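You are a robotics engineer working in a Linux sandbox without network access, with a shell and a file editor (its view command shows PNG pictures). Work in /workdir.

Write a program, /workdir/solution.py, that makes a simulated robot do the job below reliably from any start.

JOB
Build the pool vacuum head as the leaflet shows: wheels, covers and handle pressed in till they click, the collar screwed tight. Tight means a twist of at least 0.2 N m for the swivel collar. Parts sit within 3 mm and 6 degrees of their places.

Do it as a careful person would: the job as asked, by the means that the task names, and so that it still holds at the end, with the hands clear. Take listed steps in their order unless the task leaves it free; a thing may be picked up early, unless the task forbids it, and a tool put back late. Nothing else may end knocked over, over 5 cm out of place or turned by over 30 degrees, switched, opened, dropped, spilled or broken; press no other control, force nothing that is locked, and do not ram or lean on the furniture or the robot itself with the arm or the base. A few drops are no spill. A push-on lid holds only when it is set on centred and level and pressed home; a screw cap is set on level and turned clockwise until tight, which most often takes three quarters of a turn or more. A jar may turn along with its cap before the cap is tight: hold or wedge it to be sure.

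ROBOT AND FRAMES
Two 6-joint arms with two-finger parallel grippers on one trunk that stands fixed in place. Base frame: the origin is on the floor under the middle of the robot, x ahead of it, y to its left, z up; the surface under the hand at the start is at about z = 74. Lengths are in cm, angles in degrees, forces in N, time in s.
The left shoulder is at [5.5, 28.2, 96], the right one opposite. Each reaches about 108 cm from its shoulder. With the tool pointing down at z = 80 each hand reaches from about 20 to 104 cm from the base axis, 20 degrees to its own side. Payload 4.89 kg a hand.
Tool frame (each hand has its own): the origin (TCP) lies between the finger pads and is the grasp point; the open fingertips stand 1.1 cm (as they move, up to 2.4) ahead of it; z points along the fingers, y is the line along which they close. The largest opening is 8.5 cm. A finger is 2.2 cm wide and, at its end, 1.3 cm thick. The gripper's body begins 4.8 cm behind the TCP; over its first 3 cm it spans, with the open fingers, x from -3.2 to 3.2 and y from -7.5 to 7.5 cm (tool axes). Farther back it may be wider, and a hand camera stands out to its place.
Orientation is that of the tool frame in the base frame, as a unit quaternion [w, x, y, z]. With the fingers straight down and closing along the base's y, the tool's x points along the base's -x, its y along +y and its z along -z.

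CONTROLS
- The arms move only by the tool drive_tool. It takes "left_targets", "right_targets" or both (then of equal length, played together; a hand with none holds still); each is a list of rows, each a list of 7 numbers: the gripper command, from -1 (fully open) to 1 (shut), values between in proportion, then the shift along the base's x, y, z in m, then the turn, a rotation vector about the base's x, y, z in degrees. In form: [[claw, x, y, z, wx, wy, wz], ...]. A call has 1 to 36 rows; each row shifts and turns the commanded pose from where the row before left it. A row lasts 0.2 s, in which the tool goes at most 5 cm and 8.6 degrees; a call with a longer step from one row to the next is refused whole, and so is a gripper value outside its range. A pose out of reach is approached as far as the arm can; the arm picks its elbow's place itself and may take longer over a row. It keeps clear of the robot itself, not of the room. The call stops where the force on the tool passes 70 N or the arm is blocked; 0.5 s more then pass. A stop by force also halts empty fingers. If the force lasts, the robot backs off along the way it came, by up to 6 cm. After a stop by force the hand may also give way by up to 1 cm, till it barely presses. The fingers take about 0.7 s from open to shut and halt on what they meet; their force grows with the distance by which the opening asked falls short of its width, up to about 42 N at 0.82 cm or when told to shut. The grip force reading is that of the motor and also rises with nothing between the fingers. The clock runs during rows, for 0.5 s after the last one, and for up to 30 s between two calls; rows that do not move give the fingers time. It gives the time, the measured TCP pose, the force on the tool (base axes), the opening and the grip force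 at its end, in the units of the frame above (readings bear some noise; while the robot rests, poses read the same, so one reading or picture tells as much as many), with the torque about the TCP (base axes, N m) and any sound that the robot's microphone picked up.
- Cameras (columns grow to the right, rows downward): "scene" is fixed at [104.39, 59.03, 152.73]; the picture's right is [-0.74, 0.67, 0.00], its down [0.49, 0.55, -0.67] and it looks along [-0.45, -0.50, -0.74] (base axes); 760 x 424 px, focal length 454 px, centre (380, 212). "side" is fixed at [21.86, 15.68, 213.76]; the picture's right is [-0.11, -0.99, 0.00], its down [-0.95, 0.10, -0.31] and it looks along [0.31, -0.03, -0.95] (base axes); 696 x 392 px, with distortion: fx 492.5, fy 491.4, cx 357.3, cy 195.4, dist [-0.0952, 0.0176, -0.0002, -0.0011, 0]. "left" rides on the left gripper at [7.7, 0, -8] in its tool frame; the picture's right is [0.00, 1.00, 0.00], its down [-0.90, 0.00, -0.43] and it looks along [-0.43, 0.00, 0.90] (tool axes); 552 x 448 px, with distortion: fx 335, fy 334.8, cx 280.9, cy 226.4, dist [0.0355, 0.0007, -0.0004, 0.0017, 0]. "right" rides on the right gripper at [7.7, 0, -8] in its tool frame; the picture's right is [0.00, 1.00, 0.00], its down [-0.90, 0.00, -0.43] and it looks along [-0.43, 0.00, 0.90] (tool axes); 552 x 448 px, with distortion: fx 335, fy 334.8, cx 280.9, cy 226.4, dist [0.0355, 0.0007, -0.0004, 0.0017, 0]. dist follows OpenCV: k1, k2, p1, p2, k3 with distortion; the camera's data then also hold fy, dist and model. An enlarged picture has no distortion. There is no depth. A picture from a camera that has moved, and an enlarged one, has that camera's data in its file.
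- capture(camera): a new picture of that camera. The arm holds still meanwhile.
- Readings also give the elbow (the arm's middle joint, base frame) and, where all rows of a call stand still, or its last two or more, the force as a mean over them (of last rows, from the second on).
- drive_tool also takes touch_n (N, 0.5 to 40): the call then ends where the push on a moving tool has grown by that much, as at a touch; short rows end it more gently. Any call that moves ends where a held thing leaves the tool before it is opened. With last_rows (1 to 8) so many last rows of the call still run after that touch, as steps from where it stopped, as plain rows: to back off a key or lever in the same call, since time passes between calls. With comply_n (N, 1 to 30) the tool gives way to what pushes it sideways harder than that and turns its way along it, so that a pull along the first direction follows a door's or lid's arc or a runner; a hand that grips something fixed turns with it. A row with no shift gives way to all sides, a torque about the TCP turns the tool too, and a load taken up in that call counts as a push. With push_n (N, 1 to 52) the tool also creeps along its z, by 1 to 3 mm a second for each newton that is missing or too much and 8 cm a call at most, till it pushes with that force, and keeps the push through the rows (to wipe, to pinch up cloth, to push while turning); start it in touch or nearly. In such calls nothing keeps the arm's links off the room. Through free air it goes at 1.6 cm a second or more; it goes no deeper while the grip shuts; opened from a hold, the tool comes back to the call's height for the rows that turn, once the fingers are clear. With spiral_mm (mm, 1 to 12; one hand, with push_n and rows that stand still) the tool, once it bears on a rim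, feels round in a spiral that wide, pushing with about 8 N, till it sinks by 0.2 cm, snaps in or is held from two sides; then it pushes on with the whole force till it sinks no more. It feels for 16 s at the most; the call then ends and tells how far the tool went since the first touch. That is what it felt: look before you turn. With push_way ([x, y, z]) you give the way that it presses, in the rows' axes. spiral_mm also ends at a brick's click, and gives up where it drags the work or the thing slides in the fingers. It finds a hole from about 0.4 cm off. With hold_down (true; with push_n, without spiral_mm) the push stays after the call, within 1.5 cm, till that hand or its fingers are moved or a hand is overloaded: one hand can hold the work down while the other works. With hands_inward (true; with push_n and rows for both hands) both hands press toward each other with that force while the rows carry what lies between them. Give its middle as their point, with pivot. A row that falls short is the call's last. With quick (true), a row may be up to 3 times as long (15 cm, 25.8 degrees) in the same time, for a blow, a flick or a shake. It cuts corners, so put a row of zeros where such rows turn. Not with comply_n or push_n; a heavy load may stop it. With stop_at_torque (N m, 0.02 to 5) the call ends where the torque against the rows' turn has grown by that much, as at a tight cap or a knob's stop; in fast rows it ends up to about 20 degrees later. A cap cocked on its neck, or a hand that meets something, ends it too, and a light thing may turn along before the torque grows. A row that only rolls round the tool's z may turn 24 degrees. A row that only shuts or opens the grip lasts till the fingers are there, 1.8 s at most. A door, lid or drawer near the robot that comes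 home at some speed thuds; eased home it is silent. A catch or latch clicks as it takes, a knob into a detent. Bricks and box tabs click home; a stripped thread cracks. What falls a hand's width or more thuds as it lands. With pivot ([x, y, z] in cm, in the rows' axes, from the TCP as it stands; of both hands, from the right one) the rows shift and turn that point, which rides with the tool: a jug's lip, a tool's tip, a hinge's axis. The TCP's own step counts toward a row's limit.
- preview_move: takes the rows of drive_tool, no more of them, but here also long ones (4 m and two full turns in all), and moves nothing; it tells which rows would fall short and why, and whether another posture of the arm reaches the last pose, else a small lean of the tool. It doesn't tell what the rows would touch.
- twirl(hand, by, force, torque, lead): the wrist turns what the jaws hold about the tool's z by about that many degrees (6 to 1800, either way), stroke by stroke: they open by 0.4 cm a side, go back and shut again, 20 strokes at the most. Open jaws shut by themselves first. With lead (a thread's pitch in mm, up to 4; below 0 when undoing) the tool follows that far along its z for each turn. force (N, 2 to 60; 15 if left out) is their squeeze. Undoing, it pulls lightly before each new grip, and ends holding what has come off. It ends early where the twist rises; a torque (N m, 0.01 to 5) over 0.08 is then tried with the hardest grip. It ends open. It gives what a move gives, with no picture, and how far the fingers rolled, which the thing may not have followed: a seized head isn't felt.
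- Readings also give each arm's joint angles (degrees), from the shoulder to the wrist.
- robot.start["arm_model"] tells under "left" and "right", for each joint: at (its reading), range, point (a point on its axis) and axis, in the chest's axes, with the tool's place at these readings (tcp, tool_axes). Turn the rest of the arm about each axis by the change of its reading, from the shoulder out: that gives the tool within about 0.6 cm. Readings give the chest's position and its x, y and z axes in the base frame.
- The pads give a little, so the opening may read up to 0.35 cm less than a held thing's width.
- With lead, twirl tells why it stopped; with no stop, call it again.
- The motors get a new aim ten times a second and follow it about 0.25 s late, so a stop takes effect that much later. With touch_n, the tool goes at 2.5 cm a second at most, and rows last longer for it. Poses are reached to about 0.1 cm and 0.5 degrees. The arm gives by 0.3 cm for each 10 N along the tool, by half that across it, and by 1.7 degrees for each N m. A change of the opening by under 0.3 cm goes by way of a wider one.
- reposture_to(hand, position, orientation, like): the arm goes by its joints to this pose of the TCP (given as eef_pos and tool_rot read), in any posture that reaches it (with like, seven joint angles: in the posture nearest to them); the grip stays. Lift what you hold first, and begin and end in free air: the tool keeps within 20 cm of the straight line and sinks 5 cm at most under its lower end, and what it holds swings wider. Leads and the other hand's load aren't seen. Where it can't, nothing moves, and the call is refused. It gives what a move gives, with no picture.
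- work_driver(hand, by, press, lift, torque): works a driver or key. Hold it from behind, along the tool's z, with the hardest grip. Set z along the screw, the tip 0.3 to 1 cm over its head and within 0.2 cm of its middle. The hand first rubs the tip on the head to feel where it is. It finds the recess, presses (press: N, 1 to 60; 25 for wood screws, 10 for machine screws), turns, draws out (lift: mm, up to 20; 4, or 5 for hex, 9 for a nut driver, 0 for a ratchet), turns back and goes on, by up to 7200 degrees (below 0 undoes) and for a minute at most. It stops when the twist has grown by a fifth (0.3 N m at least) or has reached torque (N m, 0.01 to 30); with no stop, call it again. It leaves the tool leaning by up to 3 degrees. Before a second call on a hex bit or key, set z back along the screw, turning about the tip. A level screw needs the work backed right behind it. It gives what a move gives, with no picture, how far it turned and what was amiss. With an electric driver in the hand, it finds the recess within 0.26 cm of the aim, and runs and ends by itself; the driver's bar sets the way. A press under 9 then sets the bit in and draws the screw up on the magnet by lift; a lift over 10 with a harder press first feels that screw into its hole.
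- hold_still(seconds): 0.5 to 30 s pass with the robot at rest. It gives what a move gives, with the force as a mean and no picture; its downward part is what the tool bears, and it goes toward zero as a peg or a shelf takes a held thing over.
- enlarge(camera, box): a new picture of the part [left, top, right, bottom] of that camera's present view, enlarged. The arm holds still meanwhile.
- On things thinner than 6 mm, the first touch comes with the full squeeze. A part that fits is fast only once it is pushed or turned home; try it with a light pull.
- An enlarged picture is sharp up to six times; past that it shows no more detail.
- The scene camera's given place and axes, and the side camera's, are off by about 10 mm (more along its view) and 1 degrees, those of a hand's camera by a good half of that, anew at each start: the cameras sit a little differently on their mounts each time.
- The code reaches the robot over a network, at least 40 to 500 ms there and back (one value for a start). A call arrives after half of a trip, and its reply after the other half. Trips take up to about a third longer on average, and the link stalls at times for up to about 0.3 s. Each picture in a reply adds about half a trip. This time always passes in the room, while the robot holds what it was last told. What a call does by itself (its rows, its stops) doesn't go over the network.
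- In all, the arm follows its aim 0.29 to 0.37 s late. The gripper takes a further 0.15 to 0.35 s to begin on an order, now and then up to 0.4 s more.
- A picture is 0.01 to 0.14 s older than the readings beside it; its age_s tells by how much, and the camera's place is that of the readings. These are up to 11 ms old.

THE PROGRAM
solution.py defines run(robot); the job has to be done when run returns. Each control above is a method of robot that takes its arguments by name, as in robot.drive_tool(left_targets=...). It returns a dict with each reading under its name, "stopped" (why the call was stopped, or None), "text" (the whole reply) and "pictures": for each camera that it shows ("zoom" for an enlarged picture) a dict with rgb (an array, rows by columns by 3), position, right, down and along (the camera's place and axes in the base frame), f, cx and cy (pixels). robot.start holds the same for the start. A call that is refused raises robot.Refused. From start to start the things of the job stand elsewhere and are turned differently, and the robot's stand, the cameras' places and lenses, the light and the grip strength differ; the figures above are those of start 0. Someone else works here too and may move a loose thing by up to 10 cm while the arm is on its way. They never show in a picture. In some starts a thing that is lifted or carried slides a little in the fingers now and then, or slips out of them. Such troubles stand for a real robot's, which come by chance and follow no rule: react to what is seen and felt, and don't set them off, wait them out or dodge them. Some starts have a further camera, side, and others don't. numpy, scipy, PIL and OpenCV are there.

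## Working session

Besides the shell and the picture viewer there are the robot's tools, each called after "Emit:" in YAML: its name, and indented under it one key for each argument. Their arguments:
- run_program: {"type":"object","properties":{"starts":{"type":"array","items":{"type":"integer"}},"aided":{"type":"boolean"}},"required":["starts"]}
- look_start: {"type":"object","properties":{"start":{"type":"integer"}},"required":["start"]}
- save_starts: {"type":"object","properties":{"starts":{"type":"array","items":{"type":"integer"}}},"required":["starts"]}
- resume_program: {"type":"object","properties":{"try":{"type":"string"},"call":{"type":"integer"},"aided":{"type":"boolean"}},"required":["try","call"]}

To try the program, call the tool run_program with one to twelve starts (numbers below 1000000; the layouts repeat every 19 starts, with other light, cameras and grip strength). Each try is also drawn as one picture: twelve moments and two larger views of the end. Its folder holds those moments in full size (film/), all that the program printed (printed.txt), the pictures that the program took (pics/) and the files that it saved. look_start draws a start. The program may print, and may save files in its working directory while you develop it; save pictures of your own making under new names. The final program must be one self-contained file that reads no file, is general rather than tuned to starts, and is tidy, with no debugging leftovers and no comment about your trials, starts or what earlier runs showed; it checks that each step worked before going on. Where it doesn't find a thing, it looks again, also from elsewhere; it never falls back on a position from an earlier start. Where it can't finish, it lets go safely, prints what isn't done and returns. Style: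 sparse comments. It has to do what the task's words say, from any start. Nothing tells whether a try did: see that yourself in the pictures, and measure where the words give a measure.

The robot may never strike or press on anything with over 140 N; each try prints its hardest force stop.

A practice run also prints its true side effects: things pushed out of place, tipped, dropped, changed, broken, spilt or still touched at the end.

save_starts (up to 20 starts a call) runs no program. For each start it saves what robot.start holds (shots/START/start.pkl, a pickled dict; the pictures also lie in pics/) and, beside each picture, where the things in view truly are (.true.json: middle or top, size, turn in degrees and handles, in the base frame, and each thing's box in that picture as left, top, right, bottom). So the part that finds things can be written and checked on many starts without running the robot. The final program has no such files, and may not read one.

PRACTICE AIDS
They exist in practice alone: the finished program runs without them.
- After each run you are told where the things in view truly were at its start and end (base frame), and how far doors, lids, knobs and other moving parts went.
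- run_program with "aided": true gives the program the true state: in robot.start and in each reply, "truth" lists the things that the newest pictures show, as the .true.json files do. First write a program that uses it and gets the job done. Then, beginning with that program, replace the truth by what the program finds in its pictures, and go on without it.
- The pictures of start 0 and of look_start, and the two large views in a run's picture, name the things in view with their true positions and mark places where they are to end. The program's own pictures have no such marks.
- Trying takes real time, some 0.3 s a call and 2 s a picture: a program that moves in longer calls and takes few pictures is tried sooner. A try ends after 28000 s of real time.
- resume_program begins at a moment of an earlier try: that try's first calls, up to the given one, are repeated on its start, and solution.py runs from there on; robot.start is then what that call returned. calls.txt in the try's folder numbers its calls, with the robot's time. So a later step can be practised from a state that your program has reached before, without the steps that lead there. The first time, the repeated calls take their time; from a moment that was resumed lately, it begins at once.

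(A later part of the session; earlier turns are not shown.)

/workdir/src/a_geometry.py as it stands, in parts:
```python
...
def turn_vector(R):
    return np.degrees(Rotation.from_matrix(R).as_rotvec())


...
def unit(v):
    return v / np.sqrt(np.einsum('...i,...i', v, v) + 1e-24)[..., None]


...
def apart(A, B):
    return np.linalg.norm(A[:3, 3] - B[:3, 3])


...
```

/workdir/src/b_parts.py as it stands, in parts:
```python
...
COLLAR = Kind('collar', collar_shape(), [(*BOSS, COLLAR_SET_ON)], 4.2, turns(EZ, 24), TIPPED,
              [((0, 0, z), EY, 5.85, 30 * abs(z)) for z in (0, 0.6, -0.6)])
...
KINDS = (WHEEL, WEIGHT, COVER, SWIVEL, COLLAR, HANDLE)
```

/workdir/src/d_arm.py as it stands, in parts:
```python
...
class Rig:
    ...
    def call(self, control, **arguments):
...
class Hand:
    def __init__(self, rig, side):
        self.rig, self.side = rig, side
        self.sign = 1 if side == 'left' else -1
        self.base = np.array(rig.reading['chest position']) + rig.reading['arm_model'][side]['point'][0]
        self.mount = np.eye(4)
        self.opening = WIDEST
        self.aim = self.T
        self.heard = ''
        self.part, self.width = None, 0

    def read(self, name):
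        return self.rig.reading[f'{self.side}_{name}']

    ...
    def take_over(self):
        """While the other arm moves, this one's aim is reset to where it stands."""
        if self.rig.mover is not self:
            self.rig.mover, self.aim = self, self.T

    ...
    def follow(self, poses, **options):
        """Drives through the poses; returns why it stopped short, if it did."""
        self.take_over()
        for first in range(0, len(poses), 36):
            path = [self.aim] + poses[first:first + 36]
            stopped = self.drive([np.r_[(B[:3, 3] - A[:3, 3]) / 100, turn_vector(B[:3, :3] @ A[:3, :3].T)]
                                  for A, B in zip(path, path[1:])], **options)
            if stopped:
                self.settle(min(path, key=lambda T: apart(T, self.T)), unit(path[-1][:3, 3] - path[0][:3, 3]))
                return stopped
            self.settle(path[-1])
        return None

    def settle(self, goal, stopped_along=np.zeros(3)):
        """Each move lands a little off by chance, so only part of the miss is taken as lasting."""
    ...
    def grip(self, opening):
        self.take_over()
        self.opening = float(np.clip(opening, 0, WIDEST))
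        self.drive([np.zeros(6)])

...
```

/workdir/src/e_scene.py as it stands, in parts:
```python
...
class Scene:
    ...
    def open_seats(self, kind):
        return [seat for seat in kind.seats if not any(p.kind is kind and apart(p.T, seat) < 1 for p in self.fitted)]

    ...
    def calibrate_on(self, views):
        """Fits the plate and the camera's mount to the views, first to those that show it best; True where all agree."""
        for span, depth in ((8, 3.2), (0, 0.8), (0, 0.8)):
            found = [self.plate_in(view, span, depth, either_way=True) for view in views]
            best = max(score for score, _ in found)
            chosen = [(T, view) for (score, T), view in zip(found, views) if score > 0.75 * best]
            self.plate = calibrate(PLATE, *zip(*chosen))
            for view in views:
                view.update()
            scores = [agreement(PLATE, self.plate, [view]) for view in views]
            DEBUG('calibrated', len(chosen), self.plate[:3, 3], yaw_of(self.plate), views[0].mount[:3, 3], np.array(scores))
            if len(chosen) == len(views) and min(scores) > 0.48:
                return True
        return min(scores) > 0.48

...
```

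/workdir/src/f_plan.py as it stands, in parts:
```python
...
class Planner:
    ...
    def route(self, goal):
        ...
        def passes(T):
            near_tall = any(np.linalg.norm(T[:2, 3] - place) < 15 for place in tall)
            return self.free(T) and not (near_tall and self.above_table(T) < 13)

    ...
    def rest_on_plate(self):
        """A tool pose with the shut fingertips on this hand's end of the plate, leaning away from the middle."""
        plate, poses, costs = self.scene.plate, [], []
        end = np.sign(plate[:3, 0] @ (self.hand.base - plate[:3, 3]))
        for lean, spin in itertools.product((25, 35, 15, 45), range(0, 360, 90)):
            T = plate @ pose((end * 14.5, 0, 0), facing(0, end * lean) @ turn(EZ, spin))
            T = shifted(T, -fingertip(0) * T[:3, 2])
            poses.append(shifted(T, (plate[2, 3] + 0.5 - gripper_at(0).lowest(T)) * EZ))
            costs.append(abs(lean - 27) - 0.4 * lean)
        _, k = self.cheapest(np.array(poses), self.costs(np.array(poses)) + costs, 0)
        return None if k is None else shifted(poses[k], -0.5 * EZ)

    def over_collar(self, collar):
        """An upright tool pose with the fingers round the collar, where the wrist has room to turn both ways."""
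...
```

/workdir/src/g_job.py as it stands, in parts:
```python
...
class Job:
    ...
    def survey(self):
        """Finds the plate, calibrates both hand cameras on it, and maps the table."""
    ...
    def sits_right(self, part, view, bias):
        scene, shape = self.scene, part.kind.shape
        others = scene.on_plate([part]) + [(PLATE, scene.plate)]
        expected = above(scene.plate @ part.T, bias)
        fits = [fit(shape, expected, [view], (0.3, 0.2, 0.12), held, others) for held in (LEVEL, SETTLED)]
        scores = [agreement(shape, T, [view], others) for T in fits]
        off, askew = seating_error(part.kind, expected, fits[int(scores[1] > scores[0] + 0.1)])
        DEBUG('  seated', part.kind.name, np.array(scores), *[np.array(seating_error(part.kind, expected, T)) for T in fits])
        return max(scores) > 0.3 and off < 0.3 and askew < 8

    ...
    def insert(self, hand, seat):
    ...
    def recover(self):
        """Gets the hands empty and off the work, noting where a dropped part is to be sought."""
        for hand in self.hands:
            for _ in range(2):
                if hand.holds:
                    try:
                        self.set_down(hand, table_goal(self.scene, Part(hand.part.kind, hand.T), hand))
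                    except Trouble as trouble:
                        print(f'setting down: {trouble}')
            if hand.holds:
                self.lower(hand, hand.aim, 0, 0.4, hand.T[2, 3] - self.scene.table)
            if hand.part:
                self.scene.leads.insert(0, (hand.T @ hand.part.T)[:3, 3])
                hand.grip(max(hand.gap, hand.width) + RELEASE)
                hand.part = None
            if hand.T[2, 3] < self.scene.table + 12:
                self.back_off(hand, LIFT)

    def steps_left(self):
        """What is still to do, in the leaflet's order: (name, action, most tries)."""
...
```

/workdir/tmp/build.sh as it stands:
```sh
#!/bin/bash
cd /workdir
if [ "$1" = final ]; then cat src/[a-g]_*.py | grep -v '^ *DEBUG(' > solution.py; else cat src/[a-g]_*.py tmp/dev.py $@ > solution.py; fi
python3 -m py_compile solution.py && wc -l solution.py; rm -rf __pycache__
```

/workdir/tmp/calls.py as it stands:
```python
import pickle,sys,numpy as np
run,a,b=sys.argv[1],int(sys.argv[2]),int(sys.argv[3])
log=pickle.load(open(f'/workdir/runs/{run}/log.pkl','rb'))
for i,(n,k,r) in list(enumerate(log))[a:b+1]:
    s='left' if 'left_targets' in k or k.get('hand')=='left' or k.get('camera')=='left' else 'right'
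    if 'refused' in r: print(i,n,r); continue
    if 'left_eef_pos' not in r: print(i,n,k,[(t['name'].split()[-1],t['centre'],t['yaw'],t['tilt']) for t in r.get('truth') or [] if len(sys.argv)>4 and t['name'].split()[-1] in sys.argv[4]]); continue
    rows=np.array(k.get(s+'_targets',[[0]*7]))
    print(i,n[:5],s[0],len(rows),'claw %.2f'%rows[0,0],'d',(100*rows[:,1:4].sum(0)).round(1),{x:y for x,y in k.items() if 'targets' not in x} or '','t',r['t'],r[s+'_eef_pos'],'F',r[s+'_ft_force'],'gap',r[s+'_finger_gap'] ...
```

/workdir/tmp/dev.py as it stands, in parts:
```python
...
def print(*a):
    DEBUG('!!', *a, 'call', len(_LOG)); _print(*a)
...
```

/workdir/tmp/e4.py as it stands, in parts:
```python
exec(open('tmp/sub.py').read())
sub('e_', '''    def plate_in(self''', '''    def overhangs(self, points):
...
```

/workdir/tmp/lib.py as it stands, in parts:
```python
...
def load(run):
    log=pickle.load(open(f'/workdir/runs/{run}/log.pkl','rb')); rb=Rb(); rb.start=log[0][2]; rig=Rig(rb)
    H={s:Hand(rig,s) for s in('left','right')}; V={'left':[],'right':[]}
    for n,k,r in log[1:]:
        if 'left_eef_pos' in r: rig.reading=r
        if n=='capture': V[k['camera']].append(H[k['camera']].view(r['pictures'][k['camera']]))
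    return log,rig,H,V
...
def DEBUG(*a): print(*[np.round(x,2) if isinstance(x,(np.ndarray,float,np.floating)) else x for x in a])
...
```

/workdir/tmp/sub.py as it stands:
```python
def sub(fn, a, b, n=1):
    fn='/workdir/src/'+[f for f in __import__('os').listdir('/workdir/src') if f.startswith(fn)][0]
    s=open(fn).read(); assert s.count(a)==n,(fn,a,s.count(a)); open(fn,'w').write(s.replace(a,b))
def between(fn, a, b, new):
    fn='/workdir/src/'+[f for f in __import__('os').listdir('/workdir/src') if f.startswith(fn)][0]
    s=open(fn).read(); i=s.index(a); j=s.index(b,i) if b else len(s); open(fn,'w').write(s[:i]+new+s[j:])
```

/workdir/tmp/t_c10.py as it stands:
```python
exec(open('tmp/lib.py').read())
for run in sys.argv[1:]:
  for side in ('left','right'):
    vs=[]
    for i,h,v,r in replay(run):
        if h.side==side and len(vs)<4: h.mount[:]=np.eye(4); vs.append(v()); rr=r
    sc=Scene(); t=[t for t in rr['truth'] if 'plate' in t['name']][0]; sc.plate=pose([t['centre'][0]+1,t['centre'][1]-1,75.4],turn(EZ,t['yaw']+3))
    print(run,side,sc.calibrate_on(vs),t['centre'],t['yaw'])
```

```bash
cd /workdir; sed -i 's/((8, 3.2), (0, 0.8), (0, 0.8))/((8, 3.2), (4, 1.6), (4, 1.6))/' src/e_scene.py; python3 tmp/t_c10.py 013_start9; cat > tmp/stats.py <<'EOF'
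import sys,glob,re,numpy as np,collections
S=collections.defaultdict(list)
def nums(s): return [float(x) for x in re.findall(r'-?inf|-?\d+\.?\d*',s)]
for pat in sys.argv[1:]:
  for f in sorted(glob.glob(f'/workdir/runs/{pat}*/debug.txt')):
    run=f.split('/')[-2]; kind='-'
    for l in open(f):
        w=l.split()
        if not w: continue
        if w[0] in('wheel','weight','cover','swivel','collar','handle','tighten','relay') and not l.startswith(' '): kind=w[0]
        if not l.startswith('  '): continue
        n=nums(l)
        if w[0]=='plate': S['plate',kind].append((n[0],run))
        if w[0]=='refine': S['refine',kind].append((max(n[:2]),run)); S['refine shift',kind].append((np.hypot(*n[2:4]),run))
        if w[0]=='held': S['held',kind].append((max(n[:4]),run))
        if w[0]=='lowered': S['lowered',kind].append((n[0],run))
        if w[0]=='press': S['press',kind].append((n[0],run))
        if w[0]=='seated': S['seated',w[1]].append((n[0],run)); S['seated gain',w[1]].append((n[1]-n[0],run)); S['seated off',w[1]].append((n[2],run))
        if w[0]=='collar': S['collar z',''].append((n[-1],run))
        if w[0]=='twirl': S['twirl',''].append((n[0],run))
        if w[0]=='early': S['early',kind].append((n[2],run))
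for k in sorted(S):
    v=sorted(S[k]); a=[x for x,_ in v]
    print(*k,len(v),'min %.2f (%s) p10 %.2f med %.2f p90 %.2f max %.2f (%s)'%(a[0],v[0][1],a[len(a)//10],np.median(a),a[-1-len(a)//10],a[-1],v[-1][1]))
EOF
python3 tmp/stats.py 013; grep -h -B6 -A8 "left the tool" runs/013_start[68]/debug.txt | cut -c1-200
```

```text
calibrated 4 [75.48  0.94 75.43] -90.19 [0.24 0.58 0.29] [0.72 0.64 0.61 0.68]
013_start9 left True [75.4, 0.9, 75.8] -90.0
calibrated 2 [75.43  1.4  76.93] -89.71 [0.27 0.43 0.17] [0.09 0.69 0.09 0.74]
calibrated 4 [75.44  0.83 75.43] -90.5 [0.02 0.06 1.73] [0.73 0.69 0.63 0.73]
013_start9 right True [75.4, 0.9, 75.8] -90.0
collar z  9 min 1.15 (013_start12) p10 1.15 med 1.20 p90 1.30 max 1.30 (013_start11)
held collar 11 min 0.60 (013_start8) p10 0.62 med 0.64 p90 0.67 max 0.69 (013_start10)
held cover 18 min 0.77 (013_start4) p10 0.79 med 0.87 p90 0.91 max 0.92 (013_start6)
held handle 9 min 0.65 (013_start18) p10 0.65 med 0.71 p90 0.77 max 0.77 (013_start10)
held relay 7 min 0.63 (013_start18) p10 0.63 med 0.70 p90 0.79 max 0.79 (013_start10)
held swivel 9 min 0.75 (013_start18) p10 0.75 med 0.82 p90 0.87 max 0.87 (013_start4)
held weight 38 min 0.58 (013_start6) p10 0.66 med 0.74 p90 0.78 max 0.80 (013_start13)
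held wheel 36 min 0.63 (013_start18) p10 0.69 med 0.78 p90 0.82 max 0.83 (013_start13)
lowered collar 11 min -0.12 (013_start10) p10 -0.07 med -0.01 p90 0.44 max 0.45 (013_start10)
lowered cover 18 min -0.03 (013_start10) p10 -0.01 med 0.01 p90 0.03 max 0.04 (013_start8)
lowered handle 9 min -0.00 (013_start10) p10 -0.00 med 0.03 p90 0.24 max 0.24 (013_start18)
lowered swivel 9 min -0.06 (013_start11) p10 -0.06 med -0.04 p90 0.06 max 0.06 (013_start18)
lowered weight 38 min -inf (013_start6) p10 -0.03 med 0.01 p90 0.04 max 0.40 (013_start10)
lowered wheel 36 min -0.03 (013_start11) p10 -0.02 med 0.00 p90 0.03 max 0.12 (013_start18)
plate collar 20 min 0.63 (013_start18) p10 0.65 med 0.71 p90 0.75 max 0.78 (013_start6)
plate cover 36 min 0.65 (013_start10) p10 0.70 med 0.75 p90 0.83 max 0.86 (013_start6)
plate handle 18 min 0.62 (013_start12) p10 0.62 med 0.67 p90 0.68 max 0.69 (013_start4)
plate swivel 18 min 0.62 (013_start18) p10 0.62 med 0.71 p90 0.77 max 0.81 (013_start12)
plate tighten 29 min 0.20 (013_start8) p10 0.65 med 0.72 p90 0.76 max 0.76 (013_start18)
plate weight 74 min 0.66 (013_start10) p10 0.70 med 0.76 p90 0.82 max 0.84 (013_start18)
plate wheel 72 min 0.51 (013_start7) p10 0.58 med 0.67 p90 0.73 max 0.74 (013_start8)
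press handle 1 min 10.00 (013_start13) p10 10.00 med 10.00 p90 10.00 max 10.00 (013_start13)
refine collar 9 min 0.56 (013_start18) p10 0.56 med 0.57 p90 0.64 max 0.64 (013_start12)
refine cover 20 min 0.66 (013_start6) p10 0.67 med 0.77 p90 0.85 max 0.86 (013_start7)
refine handle 9 min 0.51 (013_start8) p10 0.51 med 0.73 p90 0.76 max 0.76 (013_start10)
refine relay 6 min 0.38 (013_start18) p10 0.38 med 0.67 p90 0.83 max 0.83 (013_start10)
refine swivel 10 min 0.58 (013_start18) p10 0.63 med 0.70 p90 0.72 max 0.74 (013_start10)
refine weight 38 min 0.48 (013_start8) p10 0.53 med 0.66 p90 0.70 max 0.73 (013_start13)
refine wheel 37 min 0.50 (013_start8) p10 0.53 med 0.58 p90 0.62 max 0.62 (013_start13)
refine shift collar 9 min 0.01 (013_start6) p10 0.01 med 0.09 p90 0.14 max 0.14 (013_start7)
refine shift cover 20 min 0.02 (013_start12) p10 0.04 med 0.09 p90 0.16 max 0.17 (013_start8)
refine shift handle 9 min 0.01 (013_start8) p10 0.01 med 0.11 p90 0.19 max 0.19 (013_start12)
refine shift relay 6 min 0.02 (013_start4) p10 0.02 med 0.08 p90 0.26 max 0.26 (013_start10)
refine shift swivel 10 min 0.04 (013_start10) p10 0.05 med 0.12 p90 0.25 max 0.28 (013_start7)
refine shift weight 38 min 0.03 (013_start4) p10 0.04 med 0.10 p90 0.16 max 0.19 (013_start10)
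refine shift wheel 37 min 0.02 (013_start12) p10 0.04 med 0.09 p90 0.13 max 0.37 (013_start6)
seated collar 18 min 0.48 (013_start18) p10 0.51 med 0.57 p90 0.64 max 0.65 (013_start6)
seated swivel 9 min 0.70 (013_start8) p10 0.70 med 0.77 p90 0.82 max 0.82 (013_start12)
seated weight 54 min 0.55 (013_start4) p10 0.58 med 0.64 p90 0.69 max 0.72 (013_start7)
seated gain collar 18 min -0.01 (013_start7) p10 0.00 med 0.01 p90 0.02 max 0.02 (013_start6)
seated gain swivel 9 min 0.00 (013_start11) p10 0.00 med 0.01 p90 0.01 max 0.01 (013_start7)
seated gain weight 54 min -0.06 (013_start10) p10 -0.02 med 0.01 p90 0.06 max 0.10 (013_start4)
seated off collar 18 min 0.03 (013_start7) p10 0.05 med 0.06 p90 0.08 max 0.09 (013_start18)
seated off swivel 9 min 0.02 (013_start7) p10 0.02 med 0.06 p90 0.08 max 0.08 (013_start8)
seated off weight 54 min 0.01 (013_start10) p10 0.02 med 0.05 p90 0.08 max 0.13 (013_start6)
twirl  9 min 891.00 (013_start11) p10 891.00 med 902.00 p90 909.00 max 909.00 (013_start4)
  plate 0.79 [-0.03 -0.    0.  ] 0.02
  seated weight [0.59 0.64] [0.07 0.16] [ 0.2  14.79]
  seated weight [0.63 0.64] [0.13 0.11] [0.19 9.06]
cover right [ 90.34 -33.04  75.14] cost 2.06 lean 0.0 0.0 t 348.4 call 170
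  refine [0.66 0.66] [0.05 0.02] 0.18
  gap 5.57 [0.   0.   0.04]
!! fitting the cover: the right hand did not get through: stopped in row 10 (right hand): the held thing left the tool; the commanded pose is now the measured one call 176
seed [ 88.11 -28.01] 2 [(0.62, 'cover'), (0.62, 'cover'), (0.42, 'cover'), (0.27, 'cover'), (0.15, 'cover'), (0.11, 'cover')]
cover right [ 81.   -32.02  75.14] cost 2.83 lean 0.0 0.0 t 371.9 call 184
  refine [0.68 0.68] [0.09 0.07] -0.08
  gap 5.55 [0.04 0.01 0.03]
  plate 0.86 [0.03 0.06 0.01] -0.03
  held [0.85 0.82 0.79 0.79] [ 0.04 -0.07  0.   -0.   -0.   -0.31] [ 0.04 -0.07  0.   -0.   -0.   -0.31]
  lowered -0.0 [-0.01 -0.01 -0.  ] [1.3, -0.3, -1.3] snap
  plate 0.85 [-0.06 -0.01  0.  ] 0.08
--
  held [0.88 0.85 0.81 0.81] [ 0.04 -0.03  0.   -0.    0.    0.1 ] [ 0.04 -0.03  0.   -0.    0.    0.1 ]
  lowered 0.04 [-0.03 -0.02  0.04] [-0.5, -0.7, -1.9] snap
  plate 0.76 [ 0.02 -0.01  0.02] 0.06
swivel right [90.35 -0.42 76.02] cost 16.75 lean 10.0 10.0 t 314.7 call 159
  refine [0.33 0.7 ] [ 0.17 -0.18] -0.0
  gap 3.65 [ 0.02  0.11 -0.03]
!! fitting the swivel: the right hand did not get through: stopped in row 10 (right hand): the held thing left the tool; the commanded pose is now the measured one call 165
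seed [91.83  0.81] 2 [(0.65, 'swivel'), (0.39, 'swivel'), (0.29, 'swivel'), (0.25, 'swivel')]
swivel right [92.17  0.98 76.02] cost 28.94 lean 20.0 20.0 t 337.0 call 172
  refine [0.63 0.63] [0.03 0.04] -0.0
  gap 3.68 [0.03 0.   0.03]
  plate 0.62 [-0.04  0.06  0.03] 0.1
  held [0.76 0.72 0.69 0.69] [-0.13  0.01  0.05 -0.    0.    0.  ] [-0.13  0.01  0.05  5.08  0.01 14.11]
  lowered -0.06 [ 0.    0.02 -0.06] [1.0, -0.3, 0.3] 
  plate 0.62 [-0.04 -0.04  0.03] -0.02
```

```bash
cd /workdir; grep -B6 -A7 "lowered -inf" runs/013_start6/debug.txt | cut -c1-200; echo; grep -B5 -A6 "lowered 0.4" runs/013_start10/debug.txt | cut -c1-200; echo; grep -h -A12 "^tighten" runs/013_start[68]/debug.txt | cut -c1-160
```

```text
  seated weight [0.63 0.62] [0.08 0.33] [0.13 6.21]
weight right [100.77 -35.83  74.89] cost 38.05 lean 20.0 20.0 t 314.8 call 153
  refine [0.59 0.59] [0.11 0.05] 0.07
  gap 4.01 [ 0.08 -0.04  0.  ]
  plate 0.82 [0.01 0.02 0.01] -0.04
  held [0.56 0.54 0.56 0.58] [-0.04  0.01 -0.01  0.08  0.   -0.22] [-0.41  0.01  0.57  0.    0.28 -0.  ]
  lowered -inf [ 0.05  0.03 -0.57] [0.4, -0.3, -1.1] 
  plate 0.83 [-0.08  0.    0.  ] -0.27
  held [0.63 0.6  0.57 0.57] [-0.01  0.01 -0.    0.01  0.   -0.02] [-0.01  0.01 -0.    0.01  0.   -0.03]
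  lowered -0.08 [ 0.03 -0.   -0.08] [0.3, -0.8, -1.2] 
  plate 0.79 [-0.03 -0.    0.  ] 0.02
  seated weight [0.59 0.64] [0.07 0.16] [ 0.2  14.79]
  seated weight [0.63 0.64] [0.13 0.11] [0.19 9.06]
cover right [ 90.34 -33.04  75.14] cost 2.06 lean 0.0 0.0 t 348.4 call 170

weight right [ 90.09 -27.02  74.97] cost 8.63 lean 0.0 0.0 t 257.4 call 123
  refine [0.64 0.64] [0.08 0.15] -0.52
  gap 3.98 [ 0.04 -0.03  0.03]
  plate 0.75 [0.04 0.03 0.  ] -0.08
  held [0.76 0.73 0.72 0.59] [-0.12 -0.05  0.    0.   -0.    0.05] [-0.12 -0.04  0.    0.   -0.    0.05]
  lowered 0.4 [-0.03  0.06  0.4 ] [0.4, -0.8, -0.9] 
  plate 0.72 [0.01 0.01 0.  ] 0.01
  held [0.74 0.71 0.74 0.72] [ 0.01 -0.    0.   -0.   -0.   -0.14] [-0.02  0.    0.02  0.   -2.43 -0.14]
  lowered 0.01 [ 0.02 -0.01  0.01] [-0.3, -0.3, 0.5] 
  plate 0.7 [-0.02 -0.04  0.04] -0.02
  seated weight [0.56 0.66] [0.04 1.07] [0.08 6.56]
  seated weight [0.68 0.62] [0.01 0.55] [0.05 2.64]
--
collar left [94.67  7.18 74.98] cost 36.05 lean 20.0 20.0 t 375.4 call 188
  refine [0.61 0.61] [-0.03 -0.08] -0.0
  gap 5.9 [-0.1   0.01 -0.04]
  plate 0.76 [-0.08  0.01 -0.01] 0.04
  held [0.62 0.6  0.65 0.65] [-0.01 -0.07  0.   -0.    0.    0.  ] [-0.06 -0.05  0.13  0.01  1.15 -0.01]
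  lowered 0.44 [-0.01 -0.03  0.44] [0.3, 0.1, 0.4] 
  plate 0.73 [ 0.03 -0.02 -0.  ] 0.17
  held [0.69 0.66 0.65 0.65] [-0.03 -0.04  0.01  0.   -0.   -0.  ] [-0.03 -0.04  0.01  0.   -0.   -0.  ]
  lowered 0.45 [ 0.04 -0.1   0.45] [-0.3, -0.1, 0.7] 
  plate 0.74 [0.   0.02 0.  ] -0.17
  held [0.67 0.63 0.65 0.65] [ 0.    0.04 -0.    0.   -0.   -0.  ] [ 0.04  0.05 -0.03  0.02 -1.21 -0.01]
  lowered -0.12 [-0.02 -0.07 -0.12] [1.2, -0.1, -1.7] 
  plate 0.69 [-0.13 -0.13  0.  ] -0.14
  seated collar [0.54 0.56] [0.05 0.  ] [0.07 1.45]
tighten left t 420.9 call 210

tighten right t 468.6 call 234
  plate 0.74 [-0.06  0.    0.01] 0.03
  seated collar [0.65 0.67] [0.06 0.  ] [0.07 0.73]
  holding [ 0.04 -0.03 -0.05] [-4.4, 0.3, 14.3] 25.0
  plate 0.72 [ 0.02 -0.    0.01] -0.02
  twirl the twist at the wrist rose to the torque asked for 905.0  [78.19 -6.92 78.59] 7.27
  plate 0.31 [-0.83  0.28  0.01] -4.87
relocate 0.7 [75.06 -6.57 75.39] -97.85
  plate 0.74 [ 0.02 -0.    0.02] 0.04
  collar [0.59 0.6  0.61 0.6  0.6  0.57 0.54 0.51 0.48 0.45 0.42 0.41 0.39 0.36 0.35 0.34 0.33 0.31 0.31 0.31 0.3 ] 1.2
handle left [77.34 33.74 79.89] cost 3.47 lean 0.0 0.0 t 574.0 call 252
  refine [0.75 0.75] [ 0.12 -0.03] -0.7
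  gap 2.68 [-0.03  0.08 -0.02]
--
tighten right t 383.7 call 196
  plate 0.73 [-0.01 -0.01  0.03] 0.0
  seated collar [0.63 0.63] [0.06 0.  ] [0.06 0.77]
  holding [-0.   -0.   -0.06] [-4.3, 0.4, 15.1] 25.0
  plate 0.7 [ 0.   -0.    0.02] 0.0
  twirl the twist at the wrist rose to the torque asked for 906.0  [71.28 -3.1  78.32] 7.24
  plate 0.2 [-0.27  0.24 -0.  ] -3.98
relocate 0.7 [68.11 -2.7  75.41] -100.54
  plate 0.74 [0.02 0.04 0.03] 0.02
  collar [0.62 0.64 0.64 0.63 0.6  0.57 0.53 0.48 0.45 0.42 0.39 0.37 0.35 0.35 0.35 0.34 0.35 0.35 0.34 0.34 0.34] 1.2
handle left [94.99  8.24 79.92] cost 31.39 lean 20.0 20.0 t 491.9 call 214
  refine [0.51 0.51] [-0.01  0.  ] -0.96
  gap 2.69 [ 0.08  0.07 -0.06]
```

```bash
cd /workdir; python3 tmp/calls.py 013_start6 174 178; python3 tmp/calls.py 013_start8 163 167; python3 - <<'EOF'
import pickle,numpy as np
np.set_printoptions(suppress=True,precision=1,linewidth=200)
for run,i in (('013_start6',175),('013_start8',164)):
    log=pickle.load(open(f'/workdir/runs/{run}/log.pkl','rb'))
    r=np.array(log[i][1]['right_targets']); print(np.c_[np.cumsum(r[:,1:4],0)*100,r[:,4:]]); print(log[i][2]['text'][-500:])
    for j in range(i+1,i+8):
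        t=[(t['name'],t['centre'],t['yaw'],t['tilt']) for t in log[j][2].get('truth') or [] if ('cover' if '6' in run else 'swivel') in t['name']]
        if t: print(j,t)
EOF
```

```text
174 drive r 1 claw 1.00 d [0. 0. 0.]  t 356.9 [90.39, -33.02, 76.64] F [0.4, -0.8, 0.3] gap 5.57  
175 drive r 14 claw 1.00 d [-14.4  34.6   4.8]  t 359.5 [82.66, -14.55, 82.64] F [-0.9, -0.5, -0.6] gap 0.02  stopped in row 10 (right hand): the held thing left the tool; the commanded pose is now the measured one
176 drive r 1 claw -0.53 d [0. 0. 0.]  t 361.2 [82.78, -14.7, 82.72] F [0.3, -0.8, 0.5] gap 6.58  
177 drive r 4 claw -0.53 d [0. 0. 8.]  t 362.7 [82.81, -14.71, 90.74] F [0.1, 0.2, -0.5] gap 6.58  
178 drive r 3 claw -0.53 d [-4.2 -1.4  1.6]  t 364.1 [78.63, -16.11, 92.31] F [-0.4, 0.7, -0.4] gap 6.58  
163 drive r 1 claw 1.00 d [0. 0. 0.]  t 324.1 [90.42, -0.79, 77.41] F [0.4, 0.2, -0.4] gap 3.65  
164 drive r 13 claw 1.00 d [-19.1  -2.4   4.8]  t 326.6 [78.77, -2.39, 90.82] F [0.6, -0.4, 0.4] gap 0.0 thud stopped in row 10 (right hand): the held thing left the tool; the commanded pose is now the measured one
165 drive r 1 claw -0.08 d [0. 0. 0.]  t 328.3 [78.84, -2.33, 90.88] F [0.2, 0.5, 1.0] gap 4.62  
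166 drive r 2 claw -0.08 d [-3.6 -2.1  1.6]  t 329.4 [75.22, -4.44, 92.48] F [-0.1, 0.1, -0.7] gap 4.62  
167 capture {'camera': 'right'} []
[[  0.    0.    3.    0.   -0.   -0. ]
 [  0.    0.    6.    0.    0.    0. ]
 [ -1.3   3.1   6.   -0.   -0.   -0.4]
 [ -2.6   6.3   6.   -0.   -0.   -0.4]
 [ -3.9   9.4   6.   -0.   -0.   -0.4]
 [ -5.3  12.6   6.   -0.   -0.   -0.4]
 [ -6.6  15.7   6.   -0.   -0.   -0.4]
 [ -7.9  18.9   6.   -0.   -0.   -0.4]
 [ -9.2  22.    6.   -0.   -0.   -0.4]
 [-10.5  25.1   6.   -0.   -0.   -0.4]
 [-11.8  28.3   6.    0.   -0.   -0.4]
 [-13.1  31.4   6.    0.   -0.   -0.4]
 [-14.4  34.6   6.    0.   -0.   -0.4]
 [-14.4  34.6   4.8   0.    0.   -0. ]]
ht_finger_gap: 0.02
right_finger_force: 33.3
right_joint angles: [10.1, 53.1, 0.0, 58.9, 111.9, 89.8, 10.0]
right_elbow: [39.31, -35.54, 121.45]
right joints allow a turn about the tool's z of: [160.0, -180.0]
chest position: [-0.0, 0.06, 95.99]
chest axes: [[1.0, 0.0004, 0.0003], [-0.0004, 1.0, -0.0006], [-0.0003, 0.0006, 1.0]]
hardest press of base, trunk or arm so far: 70 N
stops so far: 2
stopped in row 10 (right hand): the held thing left the tool; the commanded pose is now the measured one
176 [('weight cover', [81.0, -31.9, 75.1], 135.0, 0), ('weight cover', [88.3, -28.2, 75.1], -178.0, 0)]
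177 [('weight cover', [81.0, -31.9, 75.1], 135.0, 0), ('weight cover', [88.3, -28.2, 75.1], -178.0, 0)]
178 [('weight cover', [81.0, -31.9, 75.1], 135.0, 0), ('weight cover', [88.3, -28.2, 75.1], -178.0, 0)]
179 [('weight cover', [81.0, -31.9, 75.1], 135.0, 0), ('weight cover', [88.3, -28.2, 75.1], -178.0, 0)]
180 [('weight cover', [81.0, -31.9, 75.1], 135.0, 0), ('weight cover', [88.3, -28.2, 75.1], -178.0, 0)]
181 [('weight cover', [81.0, -31.9, 75.1], 135.0, 0), ('weight cover', [88.3, -28.2, 75.1], -178.0, 0)]
182 [('weight cover', [81.0, -31.9, 75.1], 135.0, 0), ('weight cover', [88.3, -28.2, 75.1], -178.0, 0)]
[[  0.    0.    3.4  -0.    0.   -0. ]
 [  0.    0.    6.7   0.    0.    0. ]
 [  0.    0.   10.1   0.    0.    0. ]
 [  0.    0.   13.5   0.    0.    0. ]
 [ -3.2  -0.4  13.5   0.   -0.   -0.7]
 [ -6.4  -0.8  13.5   0.   -0.   -0.7]
 [ -9.6  -1.2  13.5   0.   -0.   -0.7]
 [-12.7  -1.6  13.5   0.   -0.   -0.7]
 [-15.9  -2.   13.5   0.   -0.   -0.7]
 [-19.1  -2.4  13.5   0.   -0.   -0.7]
 [-19.1  -2.4  10.6   0.    0.    0. ]
 [-19.1  -2.4   7.7   0.    0.    0. ]
 [-19.1  -2.4   4.8   0.    0.    0. ]]
, -0.4, 0.4]
right_ft_torque: [0.06, 0.04, 0.04]
right_finger_gap: 0.0
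right_finger_force: 28.5
right_joint angles: [18.8, 45.8, 0.0, 63.3, 119.4, 88.5, -8.6]
right_elbow: [34.75, -31.56, 125.58]
right joints allow a turn about the tool's z of: [180.0, -160.0]
chest position: [-0.04, -0.04, 95.99]
chest axes: [[1.0, -0.0003, 0.0001], [0.0003, 1.0, 0.0002], [-0.0001, -0.0002, 1.0]]
heard: thud
stopped in row 10 (right hand): the held thing left the tool; the commanded pose is now the measured one
165 [('hose swivel', [92.1, 1.0, 76.0], 147.0, 0), ('swivel collar', [75.2, -28.2, 74.9], 129.0, 0)]
166 [('hose swivel', [92.1, 1.0, 76.0], 147.0, 0), ('swivel collar', [75.2, -28.2, 74.9], 129.0, 0)]
167 [('hose swivel', [92.1, 1.0, 76.0], 147.0, 0), ('swivel collar', [75.2, -28.2, 74.9], 129.0, 0)]
168 [('hose swivel', [92.1, 1.0, 76.0], 147.0, 0), ('swivel collar', [75.2, -28.2, 74.9], 129.0, 0)]
169 [('hose swivel', [92.1, 1.0, 76.0], 147.0, 0), ('swivel collar', [75.2, -28.2, 74.9], 129.0, 0)]
170 [('hose swivel', [92.1, 1.0, 76.0], 147.0, 0), ('swivel collar', [75.2, -28.2, 74.9], 129.0, 0)]
171 [('hose swivel', [92.1, 1.0, 76.0], 147.0, 0), ('swivel collar', [75.2, -28.2, 74.9], 129.0, 0)]
```

```bash
cd /workdir; cat > tmp/e5.py <<'EOF'
exec(open('tmp/sub.py').read())
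sub('d_', "        self.aim = self.T\n        self.heard = ''", "        self.aim = self.lately = self.T\n        self.heard = ''")
between('d_', "            if stopped:\n                self.settle(min(", "        return None\n\n    def settle", '''            reached = int(np.argmin([apart(T, self.T) for T in path])) if stopped else len(path) - 1
            self.lately = path[max(reached - 4, 0)]
            if stopped:
                self.settle(path[reached], unit(path[-1][:3, 3] - path[0][:3, 3]))
                return stopped
            self.settle(path[-1])
''')
sub('g_', "self.scene.leads.insert(0, (hand.T @ hand.part.T)[:3, 3])", "self.scene.leads.insert(0, (hand.lately @ hand.part.T)[:3, 3])")
sub('f_', "place) < 15 for place in tall", "place) < 10 for place in tall")
sub('g_', "scores[0] + 0.1)])", "scores[0] + 0.15)])")
EOF
python3 tmp/e5.py; cat > tmp/ex8.py <<'EOF'
_PENDING = {k.name for k in KINDS}
_RNG = np.random.default_rng(int(_time.time() * 1e3) % 2 ** 31)
_follow = Hand.follow
def follow(self, poses, **o):
    if self.part and self.part.kind.name in _PENDING and len(poses) > 6 and not o:
        _PENDING.discard(self.part.kind.name)
        k = int(_RNG.integers(2, len(poses) - 2)); self.take_over()
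        path = [self.aim] + poses[:k + 4]; keep = self.opening
        rows = [[1.0 if i < k else 1 - 2 * min(self.width + 1.5, 8.5) / 8.5, *map(float, np.r_[(B[:3, 3] - A[:3, 3]) / 100, turn_vector(B[:3, :3] @ A[:3, :3].T)])]
                for i, (A, B) in enumerate(zip(path, path[1:]))]
        self.rig.call('drive_tool', **{f'{self.side}_targets': rows[:36]})
        self.lately = path[min(k + 1, len(path) - 1)]; self.aim = self.T; self.grip(0)
        r = self.rig.call('capture', camera='scene')
        DEBUG('DROP', self.part.kind.name, 'at', self.lately[:3, 3], [(t['centre'], t['yaw'], t['tilt']) for t in r.get('truth') or [] if t['name'].endswith(self.part.kind.name)])
        return 'dropped by the test'
    return _follow(self, poses, **o)
Hand.follow = follow
def build(self):
    self.survey()
    tries = Counter()
    while steps := [s for s in self.steps_left() if tries[s[0]] < s[2] and ('tight' not in s[0] or not self.scene.open_seats(COLLAR))]:
        name, act, most = steps[0]; tries[name] += 1
        try: act()
        except Trouble as trouble:
            if 'by the test' not in str(trouble): print(f'{name[12:]}: {str(trouble)[:70]}')
            tries[name] += 2 * ('none is' in str(trouble) or 'no way' in str(trouble))
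            self.recover()
Job.build = build
EOF
tmp/build.sh tmp/ex8.py
```

```text
1791 solution.py
```

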